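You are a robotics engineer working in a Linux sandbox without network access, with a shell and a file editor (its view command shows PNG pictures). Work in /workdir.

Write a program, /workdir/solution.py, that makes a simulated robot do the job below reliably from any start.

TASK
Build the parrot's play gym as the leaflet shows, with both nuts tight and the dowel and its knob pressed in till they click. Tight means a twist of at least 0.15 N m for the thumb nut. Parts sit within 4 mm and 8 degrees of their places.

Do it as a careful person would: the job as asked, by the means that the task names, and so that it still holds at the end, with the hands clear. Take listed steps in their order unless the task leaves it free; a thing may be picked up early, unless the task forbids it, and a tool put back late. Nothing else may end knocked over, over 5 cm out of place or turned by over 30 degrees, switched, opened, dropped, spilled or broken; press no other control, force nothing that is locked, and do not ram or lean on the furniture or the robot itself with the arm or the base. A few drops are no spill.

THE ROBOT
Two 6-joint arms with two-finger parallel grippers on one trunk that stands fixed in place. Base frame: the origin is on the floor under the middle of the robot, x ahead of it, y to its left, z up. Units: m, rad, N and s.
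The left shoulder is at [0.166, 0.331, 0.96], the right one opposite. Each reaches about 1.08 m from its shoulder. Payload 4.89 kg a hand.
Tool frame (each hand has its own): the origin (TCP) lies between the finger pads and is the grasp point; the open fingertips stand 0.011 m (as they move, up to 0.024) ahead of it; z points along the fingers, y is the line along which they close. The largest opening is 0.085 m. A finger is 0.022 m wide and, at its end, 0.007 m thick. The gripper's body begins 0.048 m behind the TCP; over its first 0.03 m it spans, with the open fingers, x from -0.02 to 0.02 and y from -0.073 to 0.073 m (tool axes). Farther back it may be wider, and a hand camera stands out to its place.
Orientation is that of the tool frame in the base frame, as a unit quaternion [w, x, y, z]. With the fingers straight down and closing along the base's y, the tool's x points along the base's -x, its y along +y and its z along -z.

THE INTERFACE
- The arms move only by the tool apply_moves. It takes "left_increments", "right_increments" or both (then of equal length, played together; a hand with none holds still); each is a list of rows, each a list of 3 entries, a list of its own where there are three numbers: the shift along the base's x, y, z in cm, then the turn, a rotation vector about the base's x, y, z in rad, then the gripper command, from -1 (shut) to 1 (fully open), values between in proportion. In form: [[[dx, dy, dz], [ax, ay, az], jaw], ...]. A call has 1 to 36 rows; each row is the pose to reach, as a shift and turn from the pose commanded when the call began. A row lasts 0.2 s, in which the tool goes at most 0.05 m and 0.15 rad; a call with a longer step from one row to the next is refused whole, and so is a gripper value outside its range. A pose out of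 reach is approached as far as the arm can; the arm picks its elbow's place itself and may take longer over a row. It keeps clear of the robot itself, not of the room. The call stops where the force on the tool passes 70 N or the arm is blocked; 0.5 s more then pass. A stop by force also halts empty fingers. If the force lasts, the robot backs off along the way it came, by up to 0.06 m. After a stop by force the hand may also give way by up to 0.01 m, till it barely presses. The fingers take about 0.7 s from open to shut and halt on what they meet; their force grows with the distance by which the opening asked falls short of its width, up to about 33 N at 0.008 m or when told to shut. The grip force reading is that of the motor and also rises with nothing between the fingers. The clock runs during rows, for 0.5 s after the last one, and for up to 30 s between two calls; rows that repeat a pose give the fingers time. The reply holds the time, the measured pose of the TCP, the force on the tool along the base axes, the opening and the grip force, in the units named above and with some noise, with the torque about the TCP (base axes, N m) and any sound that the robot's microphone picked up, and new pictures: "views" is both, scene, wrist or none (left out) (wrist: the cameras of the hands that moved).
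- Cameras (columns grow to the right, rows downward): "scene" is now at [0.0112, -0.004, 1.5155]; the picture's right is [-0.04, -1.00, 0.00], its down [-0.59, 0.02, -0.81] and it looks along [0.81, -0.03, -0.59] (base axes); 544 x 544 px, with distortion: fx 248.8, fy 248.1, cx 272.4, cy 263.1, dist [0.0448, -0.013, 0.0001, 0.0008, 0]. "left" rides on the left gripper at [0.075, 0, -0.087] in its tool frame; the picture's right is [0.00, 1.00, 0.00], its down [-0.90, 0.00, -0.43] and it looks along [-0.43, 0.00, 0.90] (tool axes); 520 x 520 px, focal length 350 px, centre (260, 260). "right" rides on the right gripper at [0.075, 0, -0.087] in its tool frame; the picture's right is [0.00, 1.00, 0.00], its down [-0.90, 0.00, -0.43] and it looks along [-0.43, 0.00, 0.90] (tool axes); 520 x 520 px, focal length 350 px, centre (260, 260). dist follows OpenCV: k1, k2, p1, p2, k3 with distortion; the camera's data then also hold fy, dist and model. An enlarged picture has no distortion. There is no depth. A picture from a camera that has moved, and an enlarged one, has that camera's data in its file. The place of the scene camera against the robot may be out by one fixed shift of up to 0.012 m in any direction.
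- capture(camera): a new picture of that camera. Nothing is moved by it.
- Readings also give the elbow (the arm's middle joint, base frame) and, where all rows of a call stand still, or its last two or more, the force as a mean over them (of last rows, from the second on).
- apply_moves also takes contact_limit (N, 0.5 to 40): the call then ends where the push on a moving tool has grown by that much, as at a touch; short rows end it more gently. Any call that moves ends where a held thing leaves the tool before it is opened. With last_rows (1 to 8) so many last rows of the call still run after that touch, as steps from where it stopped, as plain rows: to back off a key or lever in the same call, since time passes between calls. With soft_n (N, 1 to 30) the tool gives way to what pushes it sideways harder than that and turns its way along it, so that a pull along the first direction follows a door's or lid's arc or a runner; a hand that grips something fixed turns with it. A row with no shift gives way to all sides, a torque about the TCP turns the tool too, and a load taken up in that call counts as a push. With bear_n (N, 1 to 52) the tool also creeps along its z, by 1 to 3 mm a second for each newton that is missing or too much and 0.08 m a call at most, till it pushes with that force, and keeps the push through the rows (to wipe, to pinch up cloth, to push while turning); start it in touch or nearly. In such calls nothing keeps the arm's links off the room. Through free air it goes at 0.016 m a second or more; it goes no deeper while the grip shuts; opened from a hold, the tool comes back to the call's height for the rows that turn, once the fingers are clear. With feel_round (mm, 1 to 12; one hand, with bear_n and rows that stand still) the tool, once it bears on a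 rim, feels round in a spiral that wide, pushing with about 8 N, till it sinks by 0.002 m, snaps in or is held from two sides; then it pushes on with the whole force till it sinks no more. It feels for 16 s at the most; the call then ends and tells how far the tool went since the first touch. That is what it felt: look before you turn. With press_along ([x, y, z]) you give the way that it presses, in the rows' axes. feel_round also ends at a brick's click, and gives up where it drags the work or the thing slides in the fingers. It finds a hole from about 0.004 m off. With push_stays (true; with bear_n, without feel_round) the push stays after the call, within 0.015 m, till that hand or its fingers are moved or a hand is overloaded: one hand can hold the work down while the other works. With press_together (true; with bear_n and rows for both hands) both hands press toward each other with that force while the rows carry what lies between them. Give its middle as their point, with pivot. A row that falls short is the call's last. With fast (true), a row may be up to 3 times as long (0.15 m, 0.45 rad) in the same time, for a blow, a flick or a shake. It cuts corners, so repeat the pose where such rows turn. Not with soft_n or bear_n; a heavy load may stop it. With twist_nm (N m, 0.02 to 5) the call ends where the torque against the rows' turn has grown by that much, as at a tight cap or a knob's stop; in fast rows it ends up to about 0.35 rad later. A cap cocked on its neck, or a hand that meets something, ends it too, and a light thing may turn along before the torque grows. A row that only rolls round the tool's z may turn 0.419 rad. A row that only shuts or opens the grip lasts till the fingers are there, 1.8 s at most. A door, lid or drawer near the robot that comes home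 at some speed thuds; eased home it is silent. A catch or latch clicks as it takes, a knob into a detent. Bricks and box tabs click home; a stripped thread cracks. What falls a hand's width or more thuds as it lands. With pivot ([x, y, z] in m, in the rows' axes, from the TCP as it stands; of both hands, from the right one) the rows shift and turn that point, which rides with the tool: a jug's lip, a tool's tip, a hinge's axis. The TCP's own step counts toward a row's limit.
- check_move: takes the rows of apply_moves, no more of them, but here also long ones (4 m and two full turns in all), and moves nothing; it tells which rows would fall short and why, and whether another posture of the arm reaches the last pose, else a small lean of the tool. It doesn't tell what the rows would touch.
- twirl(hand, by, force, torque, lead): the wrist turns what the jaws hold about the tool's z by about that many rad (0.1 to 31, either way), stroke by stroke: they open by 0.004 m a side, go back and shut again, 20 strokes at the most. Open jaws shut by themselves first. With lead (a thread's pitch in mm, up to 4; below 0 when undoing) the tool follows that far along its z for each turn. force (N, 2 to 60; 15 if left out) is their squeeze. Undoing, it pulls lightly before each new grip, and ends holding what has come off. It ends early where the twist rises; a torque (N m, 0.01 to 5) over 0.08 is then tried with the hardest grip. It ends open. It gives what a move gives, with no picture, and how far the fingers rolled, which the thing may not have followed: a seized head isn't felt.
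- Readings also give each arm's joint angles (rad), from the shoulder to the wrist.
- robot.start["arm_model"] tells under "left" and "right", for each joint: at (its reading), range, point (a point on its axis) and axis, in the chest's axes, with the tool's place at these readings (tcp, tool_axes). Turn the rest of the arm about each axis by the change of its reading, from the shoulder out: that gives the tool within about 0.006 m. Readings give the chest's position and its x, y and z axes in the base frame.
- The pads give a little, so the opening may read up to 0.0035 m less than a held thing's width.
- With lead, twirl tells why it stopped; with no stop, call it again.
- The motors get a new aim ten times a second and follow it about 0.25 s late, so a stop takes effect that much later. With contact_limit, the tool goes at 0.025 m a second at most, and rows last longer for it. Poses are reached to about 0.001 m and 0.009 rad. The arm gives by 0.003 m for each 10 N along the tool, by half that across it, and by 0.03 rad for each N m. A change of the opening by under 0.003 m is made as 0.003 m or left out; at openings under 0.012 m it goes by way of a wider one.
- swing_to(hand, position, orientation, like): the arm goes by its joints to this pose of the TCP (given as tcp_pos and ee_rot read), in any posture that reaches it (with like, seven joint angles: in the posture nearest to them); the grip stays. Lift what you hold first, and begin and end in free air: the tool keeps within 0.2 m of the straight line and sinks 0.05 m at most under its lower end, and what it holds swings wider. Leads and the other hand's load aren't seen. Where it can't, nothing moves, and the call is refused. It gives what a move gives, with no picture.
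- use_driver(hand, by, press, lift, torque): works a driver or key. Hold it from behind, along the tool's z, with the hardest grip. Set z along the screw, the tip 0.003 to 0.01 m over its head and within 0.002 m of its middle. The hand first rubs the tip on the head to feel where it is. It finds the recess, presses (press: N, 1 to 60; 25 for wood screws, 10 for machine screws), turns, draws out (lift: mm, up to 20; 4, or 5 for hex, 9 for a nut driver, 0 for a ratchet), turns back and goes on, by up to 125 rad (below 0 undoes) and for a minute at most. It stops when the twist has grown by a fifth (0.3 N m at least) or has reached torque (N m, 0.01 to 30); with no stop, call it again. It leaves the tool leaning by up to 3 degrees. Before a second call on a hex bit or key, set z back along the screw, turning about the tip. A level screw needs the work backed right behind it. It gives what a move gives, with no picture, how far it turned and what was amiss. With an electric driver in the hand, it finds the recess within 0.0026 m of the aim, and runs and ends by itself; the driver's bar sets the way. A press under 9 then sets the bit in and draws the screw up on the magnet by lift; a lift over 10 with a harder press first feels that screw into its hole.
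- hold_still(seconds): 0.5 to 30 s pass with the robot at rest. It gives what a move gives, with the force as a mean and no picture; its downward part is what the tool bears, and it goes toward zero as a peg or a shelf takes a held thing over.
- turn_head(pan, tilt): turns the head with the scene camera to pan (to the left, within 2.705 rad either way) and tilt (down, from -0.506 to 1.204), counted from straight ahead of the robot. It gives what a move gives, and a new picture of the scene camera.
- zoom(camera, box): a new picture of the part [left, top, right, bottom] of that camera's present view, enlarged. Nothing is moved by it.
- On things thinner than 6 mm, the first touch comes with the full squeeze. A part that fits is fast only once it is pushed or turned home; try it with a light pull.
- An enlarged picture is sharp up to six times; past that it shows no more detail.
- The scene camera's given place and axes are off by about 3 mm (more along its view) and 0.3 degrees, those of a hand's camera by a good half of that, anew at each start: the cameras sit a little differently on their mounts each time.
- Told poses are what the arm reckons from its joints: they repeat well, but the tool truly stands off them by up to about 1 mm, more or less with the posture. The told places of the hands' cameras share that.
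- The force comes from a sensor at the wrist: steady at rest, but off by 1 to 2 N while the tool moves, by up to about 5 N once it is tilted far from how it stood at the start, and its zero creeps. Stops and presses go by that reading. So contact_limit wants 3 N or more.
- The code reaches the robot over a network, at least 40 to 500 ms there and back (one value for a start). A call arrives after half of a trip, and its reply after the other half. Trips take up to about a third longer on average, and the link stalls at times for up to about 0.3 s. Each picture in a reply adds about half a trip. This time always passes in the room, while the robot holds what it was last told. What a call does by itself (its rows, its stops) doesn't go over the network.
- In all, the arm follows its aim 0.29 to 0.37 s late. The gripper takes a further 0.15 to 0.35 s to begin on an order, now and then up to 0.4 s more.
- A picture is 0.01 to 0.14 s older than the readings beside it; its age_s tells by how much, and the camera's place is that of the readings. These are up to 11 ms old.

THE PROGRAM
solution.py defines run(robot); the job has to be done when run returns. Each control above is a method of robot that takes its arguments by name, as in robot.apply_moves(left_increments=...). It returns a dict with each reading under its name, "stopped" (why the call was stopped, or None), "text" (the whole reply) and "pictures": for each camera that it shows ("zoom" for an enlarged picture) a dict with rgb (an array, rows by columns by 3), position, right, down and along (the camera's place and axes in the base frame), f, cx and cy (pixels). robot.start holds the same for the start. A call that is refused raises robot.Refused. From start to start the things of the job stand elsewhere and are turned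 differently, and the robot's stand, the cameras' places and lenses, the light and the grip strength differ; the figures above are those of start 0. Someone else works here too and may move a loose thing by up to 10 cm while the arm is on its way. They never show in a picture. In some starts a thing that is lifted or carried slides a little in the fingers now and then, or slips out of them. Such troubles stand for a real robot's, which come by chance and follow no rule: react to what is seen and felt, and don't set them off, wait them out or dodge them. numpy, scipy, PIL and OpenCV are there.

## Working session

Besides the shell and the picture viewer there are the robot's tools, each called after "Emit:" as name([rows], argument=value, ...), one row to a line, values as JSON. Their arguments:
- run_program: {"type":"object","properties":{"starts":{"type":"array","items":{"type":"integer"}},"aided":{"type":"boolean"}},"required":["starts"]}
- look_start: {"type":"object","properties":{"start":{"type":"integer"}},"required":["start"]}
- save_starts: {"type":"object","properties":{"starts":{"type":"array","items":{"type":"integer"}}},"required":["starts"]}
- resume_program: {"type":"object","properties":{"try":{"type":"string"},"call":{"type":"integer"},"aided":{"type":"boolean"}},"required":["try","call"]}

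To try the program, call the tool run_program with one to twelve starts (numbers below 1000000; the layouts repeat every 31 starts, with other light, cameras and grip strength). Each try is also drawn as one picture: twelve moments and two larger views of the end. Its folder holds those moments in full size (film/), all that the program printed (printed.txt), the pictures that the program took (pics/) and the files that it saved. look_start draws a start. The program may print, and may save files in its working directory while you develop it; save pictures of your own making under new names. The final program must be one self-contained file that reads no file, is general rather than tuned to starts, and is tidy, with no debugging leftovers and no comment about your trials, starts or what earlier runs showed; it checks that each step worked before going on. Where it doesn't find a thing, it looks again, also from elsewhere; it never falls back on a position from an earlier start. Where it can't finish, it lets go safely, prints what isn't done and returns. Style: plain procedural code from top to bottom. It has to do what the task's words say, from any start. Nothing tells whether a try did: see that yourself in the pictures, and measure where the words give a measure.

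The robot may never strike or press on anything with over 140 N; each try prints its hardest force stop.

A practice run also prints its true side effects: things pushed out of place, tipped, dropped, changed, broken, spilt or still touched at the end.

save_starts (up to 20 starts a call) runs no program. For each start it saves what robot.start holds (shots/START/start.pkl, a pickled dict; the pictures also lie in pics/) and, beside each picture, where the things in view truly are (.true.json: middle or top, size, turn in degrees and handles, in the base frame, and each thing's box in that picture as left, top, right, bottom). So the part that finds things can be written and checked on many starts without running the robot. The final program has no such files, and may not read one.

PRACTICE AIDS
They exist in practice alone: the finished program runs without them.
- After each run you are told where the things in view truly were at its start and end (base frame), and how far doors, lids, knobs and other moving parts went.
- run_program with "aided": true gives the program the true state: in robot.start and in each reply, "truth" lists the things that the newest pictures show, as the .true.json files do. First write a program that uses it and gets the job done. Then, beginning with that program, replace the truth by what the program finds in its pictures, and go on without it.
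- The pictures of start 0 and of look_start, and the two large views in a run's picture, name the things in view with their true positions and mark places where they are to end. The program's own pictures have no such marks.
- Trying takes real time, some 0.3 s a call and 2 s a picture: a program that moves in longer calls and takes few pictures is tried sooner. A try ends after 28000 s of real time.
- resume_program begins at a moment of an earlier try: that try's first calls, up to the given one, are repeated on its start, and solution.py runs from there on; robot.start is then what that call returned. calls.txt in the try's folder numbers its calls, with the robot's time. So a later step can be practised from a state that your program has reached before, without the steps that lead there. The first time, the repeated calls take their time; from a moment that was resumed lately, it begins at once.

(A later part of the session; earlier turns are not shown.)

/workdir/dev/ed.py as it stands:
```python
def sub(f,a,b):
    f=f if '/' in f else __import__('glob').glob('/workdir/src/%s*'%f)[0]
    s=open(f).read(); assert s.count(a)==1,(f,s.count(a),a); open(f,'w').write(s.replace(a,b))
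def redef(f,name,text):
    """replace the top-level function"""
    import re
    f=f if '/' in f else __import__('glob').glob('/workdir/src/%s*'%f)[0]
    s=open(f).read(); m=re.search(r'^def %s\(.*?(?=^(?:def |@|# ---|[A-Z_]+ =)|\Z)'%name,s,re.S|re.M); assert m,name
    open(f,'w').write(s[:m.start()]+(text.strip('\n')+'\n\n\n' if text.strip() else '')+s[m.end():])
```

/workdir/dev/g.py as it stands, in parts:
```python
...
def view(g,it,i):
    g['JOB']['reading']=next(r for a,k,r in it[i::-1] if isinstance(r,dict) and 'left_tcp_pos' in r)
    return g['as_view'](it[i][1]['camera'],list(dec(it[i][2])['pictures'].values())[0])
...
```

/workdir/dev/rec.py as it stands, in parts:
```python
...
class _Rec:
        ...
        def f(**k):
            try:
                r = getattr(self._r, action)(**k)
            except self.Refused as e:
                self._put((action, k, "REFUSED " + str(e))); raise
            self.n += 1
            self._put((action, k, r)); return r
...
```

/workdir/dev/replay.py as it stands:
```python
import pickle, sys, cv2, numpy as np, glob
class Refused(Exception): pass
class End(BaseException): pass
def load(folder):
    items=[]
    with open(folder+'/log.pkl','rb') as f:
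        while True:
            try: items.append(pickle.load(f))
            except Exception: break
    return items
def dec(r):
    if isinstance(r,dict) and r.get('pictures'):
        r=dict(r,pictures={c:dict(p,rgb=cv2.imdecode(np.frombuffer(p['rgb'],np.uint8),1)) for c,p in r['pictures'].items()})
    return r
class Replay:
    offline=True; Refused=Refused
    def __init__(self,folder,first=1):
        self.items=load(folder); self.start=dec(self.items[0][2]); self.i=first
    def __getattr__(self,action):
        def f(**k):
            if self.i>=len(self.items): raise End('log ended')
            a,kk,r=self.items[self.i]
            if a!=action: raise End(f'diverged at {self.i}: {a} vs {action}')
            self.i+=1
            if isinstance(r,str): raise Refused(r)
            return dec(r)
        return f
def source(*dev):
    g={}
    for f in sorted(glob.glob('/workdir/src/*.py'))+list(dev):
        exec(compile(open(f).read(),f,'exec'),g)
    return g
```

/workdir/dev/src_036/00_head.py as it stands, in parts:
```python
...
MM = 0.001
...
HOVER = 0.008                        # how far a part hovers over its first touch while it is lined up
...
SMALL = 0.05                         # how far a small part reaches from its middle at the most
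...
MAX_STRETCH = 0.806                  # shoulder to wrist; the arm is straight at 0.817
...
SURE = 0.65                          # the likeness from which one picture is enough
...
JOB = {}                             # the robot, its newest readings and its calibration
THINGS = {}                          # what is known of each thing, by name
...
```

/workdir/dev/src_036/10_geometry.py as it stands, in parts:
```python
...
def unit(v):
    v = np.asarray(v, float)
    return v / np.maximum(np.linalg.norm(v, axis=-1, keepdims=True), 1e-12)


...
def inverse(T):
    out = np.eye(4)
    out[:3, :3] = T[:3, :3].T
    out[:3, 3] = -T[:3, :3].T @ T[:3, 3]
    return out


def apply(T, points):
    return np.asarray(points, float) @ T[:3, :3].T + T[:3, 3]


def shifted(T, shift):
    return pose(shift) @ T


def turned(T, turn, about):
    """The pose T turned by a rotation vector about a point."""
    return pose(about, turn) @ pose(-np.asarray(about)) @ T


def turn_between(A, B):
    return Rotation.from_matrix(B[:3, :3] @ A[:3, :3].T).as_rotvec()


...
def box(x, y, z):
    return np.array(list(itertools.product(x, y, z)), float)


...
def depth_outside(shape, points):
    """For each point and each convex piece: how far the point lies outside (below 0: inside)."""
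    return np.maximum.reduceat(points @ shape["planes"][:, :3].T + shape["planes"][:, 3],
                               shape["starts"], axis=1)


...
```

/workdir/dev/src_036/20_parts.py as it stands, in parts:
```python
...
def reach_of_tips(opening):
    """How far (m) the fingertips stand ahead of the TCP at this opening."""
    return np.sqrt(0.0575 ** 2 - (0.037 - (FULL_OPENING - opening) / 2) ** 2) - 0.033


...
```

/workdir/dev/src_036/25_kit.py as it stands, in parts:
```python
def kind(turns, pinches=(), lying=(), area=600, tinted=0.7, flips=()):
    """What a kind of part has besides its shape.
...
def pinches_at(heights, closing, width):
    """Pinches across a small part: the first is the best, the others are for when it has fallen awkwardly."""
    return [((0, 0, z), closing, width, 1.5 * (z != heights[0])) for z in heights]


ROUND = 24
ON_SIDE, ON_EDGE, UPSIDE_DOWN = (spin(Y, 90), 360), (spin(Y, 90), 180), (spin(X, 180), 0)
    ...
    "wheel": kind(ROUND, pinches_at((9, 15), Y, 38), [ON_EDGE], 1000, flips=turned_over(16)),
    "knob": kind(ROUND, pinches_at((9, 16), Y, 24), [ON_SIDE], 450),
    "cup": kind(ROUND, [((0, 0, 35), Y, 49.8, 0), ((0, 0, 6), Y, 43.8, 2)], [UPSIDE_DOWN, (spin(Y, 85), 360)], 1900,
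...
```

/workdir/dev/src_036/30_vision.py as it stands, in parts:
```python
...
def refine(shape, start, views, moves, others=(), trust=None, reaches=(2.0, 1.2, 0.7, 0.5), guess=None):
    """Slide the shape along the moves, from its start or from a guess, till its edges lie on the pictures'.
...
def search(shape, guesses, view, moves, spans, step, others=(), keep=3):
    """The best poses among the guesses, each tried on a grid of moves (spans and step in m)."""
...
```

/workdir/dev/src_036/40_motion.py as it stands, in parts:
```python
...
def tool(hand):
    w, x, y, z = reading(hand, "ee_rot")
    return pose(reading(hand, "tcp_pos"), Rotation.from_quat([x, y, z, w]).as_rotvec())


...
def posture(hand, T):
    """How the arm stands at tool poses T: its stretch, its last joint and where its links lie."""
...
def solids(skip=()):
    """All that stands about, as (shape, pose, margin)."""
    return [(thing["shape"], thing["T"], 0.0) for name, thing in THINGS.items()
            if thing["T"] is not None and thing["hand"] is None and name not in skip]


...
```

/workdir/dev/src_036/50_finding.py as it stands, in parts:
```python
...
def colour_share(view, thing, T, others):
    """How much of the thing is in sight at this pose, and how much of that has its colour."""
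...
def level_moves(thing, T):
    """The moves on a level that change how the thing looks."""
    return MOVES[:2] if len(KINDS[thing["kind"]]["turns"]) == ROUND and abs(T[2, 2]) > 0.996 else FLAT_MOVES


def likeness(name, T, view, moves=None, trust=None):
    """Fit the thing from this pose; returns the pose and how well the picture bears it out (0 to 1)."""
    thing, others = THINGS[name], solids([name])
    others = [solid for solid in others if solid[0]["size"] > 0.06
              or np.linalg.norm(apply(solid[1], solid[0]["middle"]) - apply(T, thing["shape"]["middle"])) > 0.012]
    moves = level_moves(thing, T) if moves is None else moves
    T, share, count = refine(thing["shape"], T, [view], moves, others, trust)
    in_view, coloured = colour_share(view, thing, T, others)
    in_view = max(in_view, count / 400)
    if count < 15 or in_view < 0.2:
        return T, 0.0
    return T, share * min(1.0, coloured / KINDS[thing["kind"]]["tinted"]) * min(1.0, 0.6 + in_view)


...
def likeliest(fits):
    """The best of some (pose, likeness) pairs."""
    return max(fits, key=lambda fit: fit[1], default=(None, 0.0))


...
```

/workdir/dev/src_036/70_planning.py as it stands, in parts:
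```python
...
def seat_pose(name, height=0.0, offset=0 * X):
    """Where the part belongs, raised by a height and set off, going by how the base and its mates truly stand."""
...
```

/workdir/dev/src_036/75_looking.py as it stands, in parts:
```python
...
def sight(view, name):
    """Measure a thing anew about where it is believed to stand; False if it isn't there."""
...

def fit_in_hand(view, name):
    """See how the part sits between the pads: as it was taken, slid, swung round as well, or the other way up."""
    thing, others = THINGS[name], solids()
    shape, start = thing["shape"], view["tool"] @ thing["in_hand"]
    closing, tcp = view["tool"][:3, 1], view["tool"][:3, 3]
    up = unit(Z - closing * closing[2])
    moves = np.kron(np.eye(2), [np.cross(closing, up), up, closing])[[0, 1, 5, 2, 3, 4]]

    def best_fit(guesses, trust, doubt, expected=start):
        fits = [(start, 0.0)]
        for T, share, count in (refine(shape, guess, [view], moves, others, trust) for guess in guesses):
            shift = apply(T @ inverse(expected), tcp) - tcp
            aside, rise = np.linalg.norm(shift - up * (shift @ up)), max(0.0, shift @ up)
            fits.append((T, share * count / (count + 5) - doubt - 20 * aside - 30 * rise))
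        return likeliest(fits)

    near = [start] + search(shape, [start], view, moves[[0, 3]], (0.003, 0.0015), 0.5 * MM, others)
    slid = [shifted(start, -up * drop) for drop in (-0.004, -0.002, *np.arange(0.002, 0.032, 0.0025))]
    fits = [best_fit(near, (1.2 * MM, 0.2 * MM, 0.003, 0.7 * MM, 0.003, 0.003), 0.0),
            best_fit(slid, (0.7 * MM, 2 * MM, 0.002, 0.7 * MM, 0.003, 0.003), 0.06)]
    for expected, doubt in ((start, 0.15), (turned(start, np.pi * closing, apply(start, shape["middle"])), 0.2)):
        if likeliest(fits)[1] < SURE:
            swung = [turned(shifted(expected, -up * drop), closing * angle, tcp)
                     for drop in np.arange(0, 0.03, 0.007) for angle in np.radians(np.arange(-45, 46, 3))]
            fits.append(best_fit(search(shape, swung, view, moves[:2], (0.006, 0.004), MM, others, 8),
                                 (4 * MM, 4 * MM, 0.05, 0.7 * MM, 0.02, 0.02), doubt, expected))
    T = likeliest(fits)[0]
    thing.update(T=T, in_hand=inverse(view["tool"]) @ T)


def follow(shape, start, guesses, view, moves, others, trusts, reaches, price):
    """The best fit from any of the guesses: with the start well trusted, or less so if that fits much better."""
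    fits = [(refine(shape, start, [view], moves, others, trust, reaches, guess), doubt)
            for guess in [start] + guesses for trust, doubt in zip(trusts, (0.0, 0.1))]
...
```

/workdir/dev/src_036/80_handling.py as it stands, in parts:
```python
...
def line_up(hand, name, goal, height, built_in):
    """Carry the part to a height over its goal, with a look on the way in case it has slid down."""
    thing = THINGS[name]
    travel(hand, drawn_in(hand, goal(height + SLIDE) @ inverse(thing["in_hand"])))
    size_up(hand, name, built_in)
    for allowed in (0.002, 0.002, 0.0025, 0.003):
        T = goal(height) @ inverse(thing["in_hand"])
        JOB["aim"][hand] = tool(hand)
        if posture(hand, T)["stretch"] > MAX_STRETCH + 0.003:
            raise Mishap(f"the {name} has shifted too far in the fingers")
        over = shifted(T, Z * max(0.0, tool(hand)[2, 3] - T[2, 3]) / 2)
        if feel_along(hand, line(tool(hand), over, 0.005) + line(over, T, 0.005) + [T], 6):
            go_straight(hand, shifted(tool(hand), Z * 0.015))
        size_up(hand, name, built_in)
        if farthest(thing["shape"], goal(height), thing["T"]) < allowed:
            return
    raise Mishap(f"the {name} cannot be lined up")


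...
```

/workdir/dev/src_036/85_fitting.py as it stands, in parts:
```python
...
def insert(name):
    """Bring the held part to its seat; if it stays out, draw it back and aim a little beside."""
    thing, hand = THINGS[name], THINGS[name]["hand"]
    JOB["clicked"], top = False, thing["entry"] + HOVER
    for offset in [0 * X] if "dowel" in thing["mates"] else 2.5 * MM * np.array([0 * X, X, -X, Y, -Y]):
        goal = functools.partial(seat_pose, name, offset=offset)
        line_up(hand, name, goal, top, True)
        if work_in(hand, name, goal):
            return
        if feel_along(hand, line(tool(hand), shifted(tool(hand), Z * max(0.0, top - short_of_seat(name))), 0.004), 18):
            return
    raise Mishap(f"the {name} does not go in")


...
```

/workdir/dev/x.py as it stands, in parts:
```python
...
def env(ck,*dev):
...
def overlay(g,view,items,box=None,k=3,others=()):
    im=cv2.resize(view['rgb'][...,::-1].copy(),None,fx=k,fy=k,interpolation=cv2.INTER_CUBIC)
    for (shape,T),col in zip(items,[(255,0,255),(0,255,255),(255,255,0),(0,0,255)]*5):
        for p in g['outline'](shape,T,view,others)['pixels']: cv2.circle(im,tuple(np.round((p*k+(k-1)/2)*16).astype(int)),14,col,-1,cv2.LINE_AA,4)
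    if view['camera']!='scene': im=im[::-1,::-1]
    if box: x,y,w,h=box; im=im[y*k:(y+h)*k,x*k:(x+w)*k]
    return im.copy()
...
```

```bash
cd /workdir; sed -n 1,186p src/70_planning.py | grep -v '^$'
```

```text
# ---------------------------------------------------------------- choosing grips
@functools.lru_cache(maxsize=None)
def grips(kind_name):
    """The ways to hold a kind of part: tool poses in the part's frame, their widths and their costs."""
    shape, found = shapes()[kind_name], []
    aside = 2 if kind_name == "nut" else 7           # a nut's knurled rim creeps off the edge of a pad
    offsets = np.array(list(itertools.product((0, -aside, aside), [0], (3.5, 5, 7, 11, 17))))
    pad = box(np.arange(-10, 11, 2.5), (1, -1), -np.arange(1, 37, 2.5))
    for point, closing, width, extra in KINDS[kind_name]["pinches"]:
        down = unit(closing * closing[2] - Z) if abs(closing[2]) < 1 else X
        for angle in range(-180, 180, 10):
            start = frame(np.cross(closing, down), closing, down, np.array(point) * MM) @ spin(Y, angle)
            touch, bite = [depth_outside(shape, apply(start, (offsets[:, None] + pad * [1, y, 1]).reshape(-1, 3) * MM))
                           .min(1).reshape(len(offsets), -1) < 0 for y in (width / 2 - 0.4, width / 2 + 0.9)]
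            for offset, touched in zip(offsets[~bite.any(1)], touch[~bite.any(1)]):
                if touched.sum() >= 4:
                    spread = np.sqrt(pad[touched][:, [0, 2]].var(0).sum())
                    found.append((start @ pose(offset * MM - Z * reach_of_tips(width * MM)), width * MM,
                                  extra + 4 / (spread + 0.5) + 0.03 * abs(offset[0]) + 1.5 / offset[2]))
    return [np.array(column) for column in zip(*found)]
def grips_of(name):
    """The ways to hold a part; while it is held, only the one."""
    thing = THINGS[name]
    if thing["hand"] is None:
        return grips(thing["kind"])
    return inverse(thing["in_hand"])[None], np.array([thing["width"]]), np.zeros(1)
def pose_costs(hand, at, lift, longest=MAX_STRETCH - 0.002):
    """How awkward tool poses are, from which the tool must also rise by lift; inf where out of reach."""
    stance = posture(hand, at)
    stretch = np.maximum(stance["stretch"], posture(hand, shifted(at, Z * lift))["stretch"])
    tilt = np.degrees(np.arccos(np.clip(-at[..., 2, 2], -1, 1)))
    cost = ((tilt / 50) ** 2 + np.maximum(0, stretch - 0.775) / 0.04 + 0.15 * np.abs(stance["roll"])
            + 0.8 * np.maximum(0, at[..., 2, 0]))
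    return np.where((stretch < longest) & (tilt < 76), cost, np.inf)
def foreseen(name, meanwhile=True):
    """What will stand about when this part's turn comes; with meanwhile, also what stands about until then."""
    earlier = [part for part in ORDER[:ORDER.index(name)] if not THINGS[part]["done"]]
    return (solids([name] + ([] if meanwhile else earlier))
            + [(THINGS[part]["shape"], seat_pose(part), 0.0) for part in earlier])
def site(name, T, lift, others, skew=0, gap=FINGER_GAP):
    """A pose among other solids at which the part is to be taken or left, with a first cost of each grip and turn.
    With a skew (degrees) the fingers come down that far askew, and turn the part as they close."""
    thing, (held, widths, _) = THINGS[name], grips_of(name)
    gripped, gap = turned(T, Z * np.radians(skew), apply(T, thing["shape"]["middle"])), gap + 0.6 * MM * abs(skew)
    flips = KINDS[thing["kind"]]["flips"][:None if lean(T) > 45 or thing["hand"] else 1]
    at = np.vstack([gripped @ KINDS[thing["kind"]]["turns"] @ flip for flip in flips])[None] @ held[:, None]
    lowest = (at[..., 2, 3] + reach_of_tips(widths)[:, None] * at[..., 2, 2] - 0.011 * np.abs(at[..., 2, 0])
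              - ((widths[:, None] + gap) / 2 + 0.007) * np.abs(at[..., 2, 1]))
    floor = apply(T, thing["shape"]["cloud"])[:, 2].min()
    if thing["kind"] in ("perch", "rung"):
        floor = level_under(at[..., :3, 3] + 0.02 * at[..., :3, 2])
    over_floor = (lowest - floor) / MM
    lowest_tip, longest = (-4, MAX_STRETCH + 0.001) if thing["hand"] else (1.5, MAX_STRETCH - 0.002)
    usable = (over_floor > lowest_tip) & (at[..., 2, 2] < -0.2)
    costs = {hand: np.full(usable.shape, np.inf) for hand in HANDS}
    for hand in [thing["hand"]] if thing["hand"] else HANDS:
        costs[hand][usable] = (pose_costs(hand, at[usable], lift, longest)
                               + 0.5 * np.maximum(0, 2.5 - over_floor[usable]))
    return dict(name=name, T=T, gripped=gripped, gap=gap, lift=lift, others=others, at=at, costs=costs,
                hovers={}, barred=0)
def way_out(hand, at, opening, part, others, spare=AMPLE_ROOM):
    """A clear way for the open hand from the part: the pose where it ends and its clearance."""
    best = (None, 0.0)
    for way in (-at[:3, 2], unit(Z - at[:3, 2]), Z):
        least = spare
        for distance in np.arange(0.012, 0.2, 0.012):
            U = shifted(at, way * distance)
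            least = hand_room(hand, U, opening, others, least) if in_reach(hand, U) else 0.0
            if least <= best[1] or min(room(shape, U, part, 2 * MM) for shape in hand_shapes(in_mm(opening))) < 2 * MM:
                break
            if distance > 0.03 and all(hand_room(hand, U, o, part + others, 0.01) >= 0.01 for o in (0.0, opening)):
                best = U, least
                break
        if best[1] >= spare:
            break
    return best
def access(hand, place, at, width):
    """For the tool pose at which a part is held at a site: where the empty hand hovers, and the least clearance."""
    opening, others, shape = width + place["gap"], place["others"], THINGS[place["name"]]["shape"]
    part, gripped = [(shape, place["T"], 0.0)], [(shape, place["gripped"], 0.0)]
    if (room(hand_shapes(in_mm(width))[1], at, gripped, 2 * MM) < 2 * MM
            or min(room(piece, at, part, 2 * MM) for piece in hand_shapes(in_mm(opening))) < 2 * MM):
        return None, 0.0
    spare = hand_room(hand, at, opening, others, AMPLE_ROOM)
    for height in np.linspace(0, place["lift"], int(place["lift"] / 0.015) + 2):
        if spare > LEAST_ROOM:
            spare = hand_room(hand, shifted(at, Z * height), width, others, spare)
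    return way_out(hand, at, opening, part, others, spare) if spare > LEAST_ROOM else (None, 0.0)
def check_site(place, hand, grip, turn):
    """Add to a first cost what the lack of room makes of it."""
    hover, spare = access(hand, place, place["at"][grip, turn], grips_of(place["name"])[1][grip])
    place["hovers"][hand, grip, turn] = hover
    place["barred"] += hover is None
    place["costs"][hand][grip, turn] += (AMPLE_ROOM - spare) / (3 * MM) if spare > LEAST_ROOM else np.inf
def totals(source, target):
    own = grips_of(source["name"])[2]
    return np.array([own + source["costs"][hand].min(1) + target["costs"][hand].min(1) for hand in HANDS])
def choose_grip(source, target, patience=8000):
    """The best hand and grip to bring the part from one site to the other, or None."""
    _, widths, own = grips_of(source["name"])
    total, best = totals(source, target), None
    for count in range(patience):
        side, grip = np.unravel_index(total.argmin(), total.shape)
        if total[side, grip] >= (best["cost"] - 0.01 * count if best else np.inf):
            break
        hand = HANDS[side]
        keys = [(hand, grip, place["costs"][hand][grip].argmin()) for place in (source, target)]
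        unchecked = [(place, key) for place, key in zip((source, target), keys) if key not in place["hovers"]]
        if unchecked:
            place, key = max(unchecked[::-1], key=lambda pair: pair[0]["barred"])
            check_site(place, *key)
            total[side, grip] = own[grip] + source["costs"][hand][grip].min() + target["costs"][hand][grip].min()
        else:
            best = dict(hand=hand, cost=total[side, grip], width=widths[grip], source=source, target=target,
                        hover=source["hovers"][keys[0]], take=source["at"][keys[0][1:]],
                        leave=target["at"][keys[1][1:]])
    return best
def elbow_room(points, others):
    """How far the points lie, seen from above, from the table's edge, the other solids and the base's rim."""
    spare = np.array([cv2.pointPolygonTest(JOB["table outline"], tuple(point[:2]), True) - 0.03 for point in points])
    for shape, T, _ in others:
        rim = cv2.convexHull(apply(T, shape["cloud"])[:, :2].astype(np.float32))
        apart = np.array([-cv2.pointPolygonTest(rim, tuple(point[:2]), True) for point in points])
        spare = np.minimum(spare, np.abs(apart) if shape is shapes()["base"] else apart)
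    return spare
def free_spots(name, others, count):
    """Roomy places on the table or on the bare base, where both hands can get at a part."""
    spots = box(np.arange(0.6, 0.95, 0.025), np.arange(-0.35, 0.36, 0.025), [0])
    spots[:, 2] = level_under(spots)
    spare, base = np.where(from_cup_holes(spots) < 0.025, 0, elbow_room(spots, others)), THINGS["base"]
    if THINGS[name]["shape"]["size"] < SMALL:
        holes = apply(base["T"], base["shape"]["points"][base["shape"]["owner"] < 0])
        spare = np.minimum(spare, np.linalg.norm(spots[:, None, :2] - holes[:, :2], axis=2).min(1) + 0.005)
    far = np.hypot(spots[:, 0] - 0.06, np.abs(spots[:, 1]) + 0.42)
    worth, chosen = np.where(spare > 0.022, np.minimum(spare, 0.045) - 0.12 * far, -np.inf), []
    while len(chosen) < count and worth.max() > -np.inf:
        chosen.append(spots[worth.argmax()])
        worth[np.linalg.norm(spots - chosen[-1], axis=1) < 0.06] = -np.inf
    return chosen
def rest_sites(name, start):
    """Sites at which the part, taken from the pose start, can be laid down for a while."""
    thing, others = THINGS[name], foreseen(name)
    if name == "perch":
        for y in (-0.02, 0.01, -0.06):
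            T = THINGS["base"]["T"] @ pose((-0.07, y, BASE_TOP * MM)) @ spin(Z, 90)
            if room(thing["shape"], shifted(T, Z * 0.006), others, 0.005) >= 0.005:
                yield site(name, T, LIFT_OFF, others)
    rests = resting(thing)[1:] if thing["kind"] in ("post", "dowel") else [
        way for way in resting(thing) if lean(way[0]) < lean(start) + 45]
    spots = free_spots(name, others, 12 if thing["kind"] == "side" else 6)
    for spot, (rest, period) in itertools.product(spots, rests):
        for yaw in np.arange(0, period or 1, 30):
            T = pose(spot) @ spin(Z, yaw) @ rest
            feet = apply(T, thing["shape"]["cloud"])
            steady = ((level_under(feet) == spot[2]).all()
                      and all(on_table(foot, 0.03) for foot in feet[::1 + len(feet) // 40]))
            if steady and room(thing["shape"], shifted(T, Z * 0.008), others, 0.007) >= 0.007:
                yield site(name, T, LIFT_OFF, others)
```

```bash
cd /workdir; cat > dev/p3.py <<'EOF'
from x import *
for d in sorted(glob.glob('runs/03[1459]_start*')):
    cks=sorted(glob.glob(d+'/ck/*.pkl'),key=lambda f:int(f.split('/')[-1][:-4]))
    if not cks: continue
    th=pickle.load(open(cks[0],'rb'))[0]
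    for a,b in (('back cup','front cup'),('left nut','right nut')):
        if th[a]['T'] is not None and th[b]['T'] is not None and np.linalg.norm((th[a]['T']-th[b]['T'])[:3,3])<0.03: print(d,a,(th[a]['T'][:3,3]*1000).round(),(th[b]['T'][:3,3]*1000).round())
    miss=[n for n,t in th.items() if t['T'] is None]
    if miss: print(d,'missing',miss)
EOF
python dev/p3.py; ls runs/039_start112/ck | sort -n | tr '\n' ' '; cat > dev/p1.py <<'EOF'
from x import *
g=env('runs/039_start112/ck/547.pkl'); TH=g['THINGS']; it=g['it']
fm=g['fit_in_hand']; ims=[]
def spy(view,name):
    s=view['tool']@TH[name]['in_hand']; fm(view,name); T=TH[name]['T']
    print(g['JOB']['robot'].n,name,g['_d'](s,T),[round(f[1],2) for f in g['_LAST']['fits']])
    ims.append(overlay(g,view,[(TH[name]['shape'],s),(TH[name]['shape'],T)],k=2,others=g['solids']())[150:800,270:770])
    cv2.imwrite('dev/a.png',np.hstack(ims[:3]))
    if len(ims)==3: raise SystemExit
g['fit_in_hand']=spy; g['_say']=lambda *a:None
g['take_stock']()
g['advance']('green knob',1)
EOF
OMP_NUM_THREADS=1 python dev/p1.py 2>&1 | tail
```

```text
runs/039_start112 back cup [ 999. -372.  739.] [ 999. -372.  739.]
runs/039_start114 back cup [ 960. -210.  739.] [ 960. -210.  739.]
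33.pkl 54.pkl 73.pkl 91.pkl 177.pkl 294.pkl 317.pkl 337.pkl 356.pkl 375.pkl 394.pkl 414.pkl 440.pkl 461.pkl 481.pkl 502.pkl 521.pkl 540.pkl 547.pkl 590.pkl 643.pkl 668.pkl 16 green knob d(-0.1 0.0 -5.5 | 0.0 -0.0 -0.0) [np.float64(0.15), np.float64(0.5), np.float64(0.32), np.float64(0.4)]
18 green knob d(0.0 0.1 -29.9 | -0.0 0.0 -0.0) [np.float64(0.54), np.float64(0.61), np.float64(0.38), np.float64(0.45)]
20 green knob d(-0.0 0.0 -5.4 | 0.0 -0.0 0.0) [np.float64(0.4), np.float64(0.6), np.float64(0.54), np.float64(0.35)]
```

View /workdir/dev/a.png

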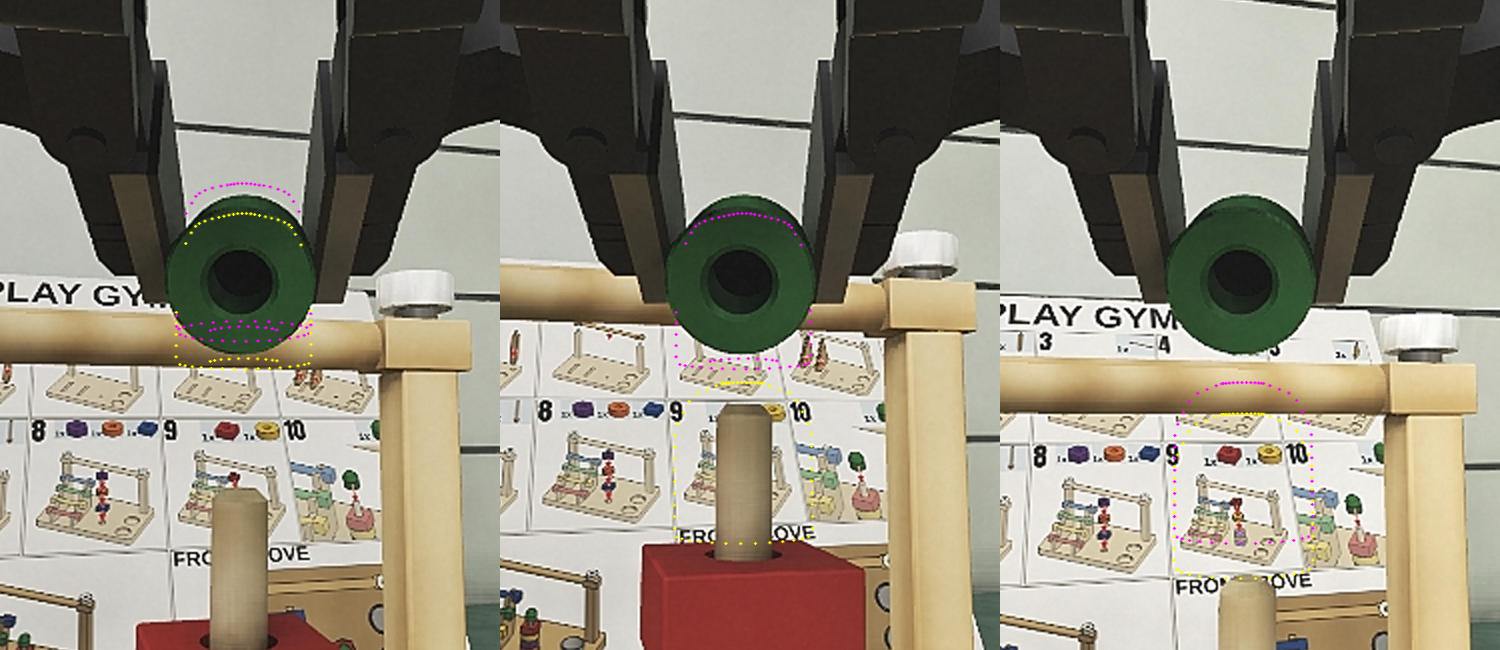

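```bash
cd /workdir; cat > dev/p1.py <<'EOF'
from x import *
g=env('runs/039_start112/ck/547.pkl'); TH=g['THINGS']; it=g['it']
ims=[]
def crop(view,T):
    sh=TH['green knob']['shape']; p=g['project'](view,g['apply'](T,sh['middle']))[0]; r=int(0.03*view['f']/g['project'](view,g['apply'](T,sh['middle']))[1])
    im=overlay(g,view,[(sh,T)],k=4,others=g['solids'](['green knob']))
    if view['camera']!='scene': p=np.array(view['rgb'].shape[:2])-1-p
    ims.append(cv2.resize(cv2.getRectSubPix(im,(8*r,8*r),tuple(map(float,p*4))),(400,400)))
la=g['look_at']; 
def spy2(*a,**k):
    v=la(*a,**k); spy2.v=v; return v
g['look_at']=spy2
si=g['sight']
def spy(view,name):
    r=si(view,name); crop(view,TH[name]['T']); cv2.imwrite('dev/a.png',np.hstack(ims)); raise SystemExit
g['sight']=spy; g['_say']=lambda *a:None
g['take_stock'](); crop(spy2.v,TH['green knob']['T'])
print([ (round(float(f[1]),2), round(g['lean'](f[0]))) for f in g['_LAST']['fits'] if f[0] is not None])
g['advance']('green knob',1)
EOF
OMP_NUM_THREADS=1 python dev/p1.py 2>&1 | tail; dev/tr.sh 039 112 "plan green knob left c4.3" | sed -n 1,4p | cut -c1-150; grep "^\[5[56]" runs/039_start112/trace.txt | grep take; grep -n "knob" src/20_parts.py
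```

```text
[(0.86, 90)]
[553 1494s] plan green knob left c4.3 t20 a12 over s0.730 -> t70 a-11 undr s0.608  grip [-16.   4.  23.] (0s)
[556 1507s]  sight green knob True d(-0.3 2.7 0.0 | -0.0 -0.0 10.3) true?
[563 1529s]  in hand 0.15 0.50 0.32 0.40 d(-0.1 0.0 -5.5 | 0.0 -0.0 -0.0) true?
[563 1529s]  mate dowel d(0.0 0.1 0.0 | -0.3 0.0 0.0) lean 0.90
[560 1516s]  take True F[-0.4 -0.3  0. ] T[-0.03 -0.04  0.05] o24.1
65:        "knob": make_shape([lathe([(12, 0), (12, 18), (9, 24), (4, 26)])], mouth(circle(0, 0, 5), 0, 1.3, -1), 2),
```

View /workdir/dev/a.png

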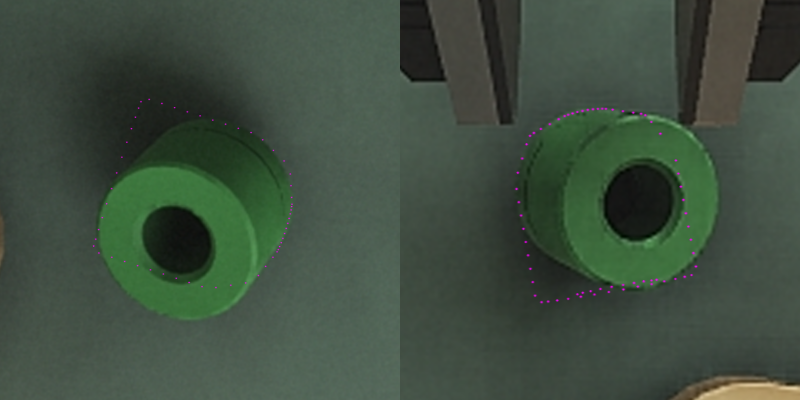

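```bash
cd /workdir; cat > dev/p4.py <<'EOF'
from x import *
g=env(sorted(glob.glob(sys.argv[1]+'/ck/*.pkl'),key=lambda f:int(f.split('/')[-1][:-4]))[0]); TH=g['THINGS']
it=g['it']; zs=[n for n,(a,k,r) in enumerate(it[:40]) if a=='zoom']
tiles=g['JOB']['tiles']
for n in ('back cup','front cup'): TH[n].update(T=None,last=None)
for n in ('back cup','front cup'):
    fits=[f for v in tiles for f in g['find_in'](v,n)]
    print(n,[(g['_m'](n,T),round(float(s),2)) for T,s in fits if T is not None and s>0.3])
    TH[n]['T']=g['likeliest'](fits)[0]
EOF
for s in 112 114; do OMP_NUM_THREADS=1 python dev/p4.py runs/039_start$s; done; grep -n "def depth_outside" -A8 src/10_geometry.py; grep -n "def reach_of_tips" -A22 src/20_parts.py
```

```text
back cup [('(999 -372 757 y1 l0)', 0.75), ('(957 -249 757 y2 l0)', 0.63), ('(1007 -376 757 y7 l0)', 0.54), ('(964 -252 757 y0 l0)', 0.57)]
front cup [('(999 -372 757 y4 l0)', 0.75), ('(957 -249 757 y2 l0)', 0.63), ('(964 -252 757 y0 l0)', 0.57)]
back cup [('(960 -210 757 y2 l0)', 0.86), ('(736 -334 757 y4 l0)', 0.72), ('(960 -210 757 y3 l0)', 0.84)]
front cup [('(960 -210 757 y0 l0)', 0.83), ('(736 -334 757 y4 l0)', 0.72)]
115:def depth_outside(shape, points):
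116-    """For each point and each convex piece: how far the point lies outside (below 0: inside)."""
117-    return np.maximum.reduceat(points @ shape["planes"][:, :3].T + shape["planes"][:, 3],
118-                               shape["starts"], axis=1)
119-
120-
121-def make_shape(pieces, marks=(), spacing=2.5, mesh=5.0):
122-    """A shape made of convex pieces (corners in mm): its planes, edge samples and skin points."""
123-    planes, starts, rows, skin, corners = [], [], list(marks), [], []
70:def reach_of_tips(opening):
71-    """How far (m) the fingertips stand ahead of the TCP at this opening."""
72-    return np.sqrt(0.0575 ** 2 - (0.037 - (FULL_OPENING - opening) / 2) ** 2) - 0.033
73-
74-
75-@functools.lru_cache(maxsize=None)
76-def hand_shapes(opening_mm, with_camera=True):
77-    """The two pads, and the rest of the hand with its camera, in the tool frame."""
78-    y, z = opening_mm / 2, reach_of_tips(opening_mm * MM) / MM
79-    pads, body = [], []
80-    for s in (1, -1):
81-        pads.append(box((-11, 11), (s * y, s * (y + 7)), (z - 37.5, z)))
82-        body.append(box((-9, 9), (s * (y + 7), s * (y + 13.5)), (z - 40, z - 6)))
83-        elbow = (60 + 0.17 * opening_mm, -66 - 0.22 * opening_mm)
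84-        finger = slab([(y + 1, z - 38), (y + 14, z - 38), (y + 30, z - 42), (y + 34, z - 50)], (-14, 14), [2, 0, 1])
85-        links = slab([(min(y + 1, 7), -78), (y + 1, z - 50), (36, -92), elbow, (elbow[0] - 8, elbow[1] - 8),
86-                      (y + 34, z - 50)], (-19.5, 19.5), [2, 0, 1])
87-        body.append(np.vstack([finger, links]) * [1, s, 1])
88-    camera = apply(spin([0, 1, 0], -25.5), box((-14, 14), (-16, 16), (-12, 12))) + [80, 0, -98]
89-    body += [slab([(-20, -47), (20, -47), (-41, -82), (41, -82), (-37, -101), (37, -101)], (-13, 13), [2, 0, 1]),
90-             lathe([(38, -100), (38, -150)], 12), box((-55, -30), (-20, 20), (-118, -83)), camera,
91-             slab([(36, -114), (36, -126), (72, -111), (68, -100)], (-7, 7), [0, 2, 1])]
92-    return make_shape(pads, spacing=50, mesh=5), make_shape(body if with_camera else body[:-2], spacing=50, mesh=10)
```

```bash
cd /workdir; python - <<'EOF'
import sys; sys.path.insert(0,'dev')
from ed import *
sub('25','''"knob": kind(ROUND, pinches_at((9, 16), Y, 24), [ON_SIDE], 450),''','''"knob": kind(ROUND, pinches_at((9, 16), Y, 24), [ON_SIDE, UPSIDE_DOWN], 450),''')
sub('50','''    thing, others = THINGS[name], solids([name])
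    others = [solid for solid in others if solid[0]["size"] > 0.06
              or np.linalg.norm(apply(solid[1], solid[0]["middle"]) - apply(T, thing["shape"]["middle"])) > 0.012]
    moves = level_moves(thing, T) if moves is None else moves
    T, share, count = refine(thing["shape"], T, [view], moves, others, trust)
    in_view, coloured = colour_share(view, thing, T, others)
    in_view = max(in_view, count / 400)
    if count < 15 or in_view < 0.2:
        return T, 0.0
''','''    thing = THINGS[name]
    others = solids([name] + [rival for rival in rivals(name, T) if THINGS[rival]["shape"]["size"] <= 0.06])
    moves = level_moves(thing, T) if moves is None else moves
    T, share, count = refine(thing["shape"], T, [view], moves, others, trust)
    in_view, coloured = colour_share(view, thing, T, others)
    in_view = max(in_view, count / 400)
    its_twin = any((known["kind"], known["colour"], known["doubt"]) == (thing["kind"], thing["colour"], False)
                   for known in map(THINGS.get, rivals(name, T)))
    if count < 15 or in_view < 0.2 or its_twin:
        return T, 0.0
''')
sub('50','''def likeness(name''','''def rivals(name, T):
    """The other things that are believed to be just where this one would be at the pose T."""
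    middle = apply(T, THINGS[name]["shape"]["middle"])
    return [rival for rival, known in THINGS.items() if rival != name and known["T"] is not None
            and np.linalg.norm(apply(known["T"], known["shape"]["middle"]) - middle) < 0.012]


def likeness(name''')
redef('75','fit_in_hand','''
def fit_in_hand(view, name):
    """See how the part sits between the pads: as it was taken, slid, or swung round as well."""
    thing, others = THINGS[name], solids()
    shape, start = thing["shape"], view["tool"] @ thing["in_hand"]
    closing, tcp = view["tool"][:3, 1], view["tool"][:3, 3]
    up = unit(Z - closing * closing[2])
    moves = np.kron(np.eye(2), [np.cross(closing, up), up, closing])[[0, 1, 5, 2, 3, 4]]
    between_pads = apply(view["tool"], pad_points([0]) * MM + Z * reach_of_tips(thing["width"]))

    def best_fit(guesses, trust, doubt, expected=start):
        fits = [(start, 0.0)]
        for T, share, count in (refine(shape, guess, [view], moves, others, trust) for guess in guesses):
            shift = apply(T @ inverse(expected), tcp) - tcp
            aside, rise = np.linalg.norm(shift - up * (shift @ up)), max(0.0, shift @ up)
            if depth_outside(shape, apply(inverse(T), between_pads)).min() < 2 * MM:
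                fits.append((T, share * count / (count + 5) - doubt - 20 * aside - 30 * rise))
        return likeliest(fits)

    near = [start] + search(shape, [start], view, moves[[0, 3]], (0.003, 0.0015), 0.5 * MM, others)
    slid = [shifted(start, -up * drop) for drop in (-0.004, -0.002, *np.arange(0.002, 0.032, 0.0025))]
    fits = [best_fit(near, (1.2 * MM, 0.2 * MM, 0.003, 0.7 * MM, 0.003, 0.003), 0.0),
            best_fit(slid, (0.7 * MM, 2 * MM, 0.002, 0.7 * MM, 0.003, 0.003), 0.06)]
    for quarters in (0, 2, 1, 3) if shape["size"] < SMALL else (0, 2):
        if likeliest(fits)[1] < SURE:
            expected = turned(start, closing * quarters * np.pi / 2, apply(start, shape["middle"]))
            swung = [turned(shifted(expected, -up * drop), closing * angle, tcp)
                     for drop in np.arange(0, 0.03, 0.007) for angle in np.radians(np.arange(-45, 46, 3))]
            fits.append(best_fit(search(shape, swung, view, moves[:2], (0.006, 0.004), MM, others, 8),
                                 (4 * MM, 4 * MM, 0.05, 0.7 * MM, 0.02, 0.02), 0.2 if quarters else 0.15, expected))
    T = likeliest(fits)[0]
    thing.update(T=T, in_hand=inverse(view["tool"]) @ T)
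''')
sub('70','''    pad = box(np.arange(-10, 11, 2.5), (1, -1), -np.arange(1, 37, 2.5))
''','''    pad = pad_points((1, -1))
''')
sub('20','''@functools.lru_cache(maxsize=None)
def hand_shapes(''','''def pad_points(ys):
    """Points (mm) all over a pad's face at each of these y, with z counted from the fingertips."""
    return box(np.arange(-10, 11, 2.5), ys, -np.arange(1, 37, 2.5))


@functools.lru_cache(maxsize=None)
def hand_shapes(''')
sub('80','''        if posture(hand, T)["stretch"] > MAX_STRETCH + 0.003:
''','''        if posture(hand, T)["stretch"] > MAX_STRETCH + 0.003 or np.linalg.norm(turn_between(tool(hand), T)) > 0.4:
''')
sub('85','''    """Bring the held part to its seat; if it stays out, draw it back and aim a little beside."""
    thing, hand = THINGS[name], THINGS[name]["hand"]
    JOB["clicked"], top = False, thing["entry"] + HOVER
    for offset in [0 * X] if "dowel" in thing["mates"] else 2.5 * MM * np.array([0 * X, X, -X, Y, -Y]):
''','''    """Bring the held part to its seat; if it stays out, aim a little beside, most of all along the line of sight."""
    thing, hand = THINGS[name], THINGS[name]["hand"]
    JOB["clicked"], top = False, thing["entry"] + HOVER
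    ahead = unit(np.cross(Z, (seat_pose(name) @ inverse(thing["in_hand"]))[:3, 1]))
    offsets = 2.3 * MM * np.array([0 * X, ahead, -ahead, np.cross(Z, ahead), np.cross(ahead, Z), 2 * ahead, -2 * ahead])
    for offset in offsets[:1] if "dowel" in thing["mates"] else offsets:
''')
EOF
for s in 112 114; do OMP_NUM_THREADS=1 python dev/p4.py runs/039_start$s; done; OMP_NUM_THREADS=1 python dev/p1.py 2>&1 | tail -3
echo; for f in runs/0[23]*_start*/trace.txt; do awk '/plan .* ->/{n=$4" "$5} /feel_round/{print n, $NF}' $f; done | awk '{k=$2; if(k=="left"||k=="right")k=$1; print k, $NF}' | sort | awk '{a[$1]=a[$1]" "$2} END{for(k in a)print k":"a[k]}' | cut -c1-330
```

```text
back cup [('(999 -372 757 y1 l0)', 0.75), ('(957 -249 757 y2 l0)', 0.63), ('(1007 -376 757 y7 l0)', 0.54), ('(964 -252 757 y0 l0)', 0.57)]
front cup [('(957 -249 757 y2 l0)', 0.63), ('(964 -252 757 y0 l0)', 0.57)]
back cup [('(960 -210 757 y2 l0)', 0.86), ('(736 -334 757 y4 l0)', 0.72), ('(960 -210 757 y3 l0)', 0.84)]
front cup [('(736 -334 757 y4 l0)', 0.72)]
[(0.86, 90)]

rung: -3.2 0.3 3.7 6.8
nut: 7.4 7.5 7.7 7.7 7.8 7.9 8.0 8.6
dowel: 15.7 3.3 3.5 3.5 3.6 7.2 8.5
perch: 1.7 2.1 24.7 25.7 26.0 26.0 27.1
cup: -1.1 0.8
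post: -0.6 -0.8 -1.0 -1.1 -1.2 -1.2 -1.3 -1.6 -1.7 -2.1 -2.3 -3.2 1.0 1.1 1.1 1.7 11.2 11.6 12.0 12.9 13.1 14.0 14.4 15.4 16.7 2.1 3.2 6.6
ladder: -0.4 -0.5 -0.8 -1.0 -1.0 -1.0 -1.0 -1.0 -1.1 -1.2 -1.3 -1.3 -1.3 -1.3 -1.4 -1.4 -1.4 -1.4 -1.5 -1.6 -2.1 -2.3 0.4 1.9 10.0 11.3 12.1 13.1 2.0 3.6 3.7 4.5 7.4 7.6 8.8
```

```bash
cd /workdir; cat > dev/p5.py <<'EOF'
from x import *
g=env('runs/039_start112/ck/547.pkl'); TH=g['THINGS']; it=g['it']
cf=g['confirm']
def spy(name,guesses,first):
    r=cf(name,guesses,first); print([g['_m'](name,T) for T in guesses]); print([(g['_m'](name,f[0]),round(float(f[1]),2)) for f in g['_LAST']['fits']]); 
    sh=TH[name]['shape']; v=spy2.v
    U=g['pose']([0.765,-0.127,0.74])@g['resting'](TH[name])[2][0]
    ims=[]
    for T0 in (U,r[0]):
        T,s=g['fit_near'](name,T0,v); T1,s1=g['fit_near'](name,T,first); print(g['_m'](name,T),s,g['_m'](name,T1),s1,g['own_outline'](name,T,v))
        for view,TT in ((v,T),(first,T1)):
            p,d=g['project'](view,g['apply'](TT,sh['middle'])); rr=int(0.03*view['f']/d)
            im=overlay(g,view,[(sh,TT)],k=4,others=g['solids'](['green knob']))
            if view['camera']!='scene': p=np.array(view['rgb'].shape[:2])-1-p
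            ims.append(cv2.resize(cv2.getRectSubPix(im,(8*rr,8*rr),tuple(map(float,p*4))),(400,400)))
    cv2.imwrite('dev/a.png',np.hstack(ims))
    return r
la=g['look_at']
def spy2(*a,**k):
    v=la(*a,**k); spy2.v=v; return v
g['look_at']=spy2
g['confirm']=spy; g['_say']=lambda *a:None
g['take_stock']()
EOF
OMP_NUM_THREADS=1 python dev/p5.py 2>&1 | tail
```

```text
['(768 -127 751 y-163 l90)', '(765 -127 752 y-0 l0)', '(768 -128 752 y3 l180)']
[('(768 -127 751 y-168 l90)', 0.86), ('(767 -127 752 y-0 l0)', 0.68), ('(767 -127 752 y3 l180)', 0.54), ('(768 -127 752 y-99 l81)', 0.72), ('(767 -127 752 y125 l81)', 0.68), ('(768 -127 752 y-167 l81)', 0.71), ('(768 -127 751 y97 l95)', 0.73), ('(768 -127 752 y17 l94)', 0.7), ('(767 -124 757 y-0 l23)', 0.57), ('(767 -124 757 y-3 l10)', 0.47), ('(767 -127 750 y-4 l3)', 0.61), ('(768 -124 759 y20 l162)', 0.58), ('(768 -124 759 y-15 l163)', 0.54), ('(768 -124 759 y4 l164)', 0.52), ('(769 -124 758 y-13 l171)', 0.47), ('(767 -128 754 y3 l175)', 0.52), ('(767 -125 757 y-162 l106)', 0.46)]
(767 -127 753 y0 l180) 0.44642857142857145 (767 -128 753 y0 l180) 0.5164835164835165 0.023811764705882355
(768 -127 751 y-173 l90) 0.6071428571428571 (768 -127 751 y-163 l90) 1.0 0.025247058823529414
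```

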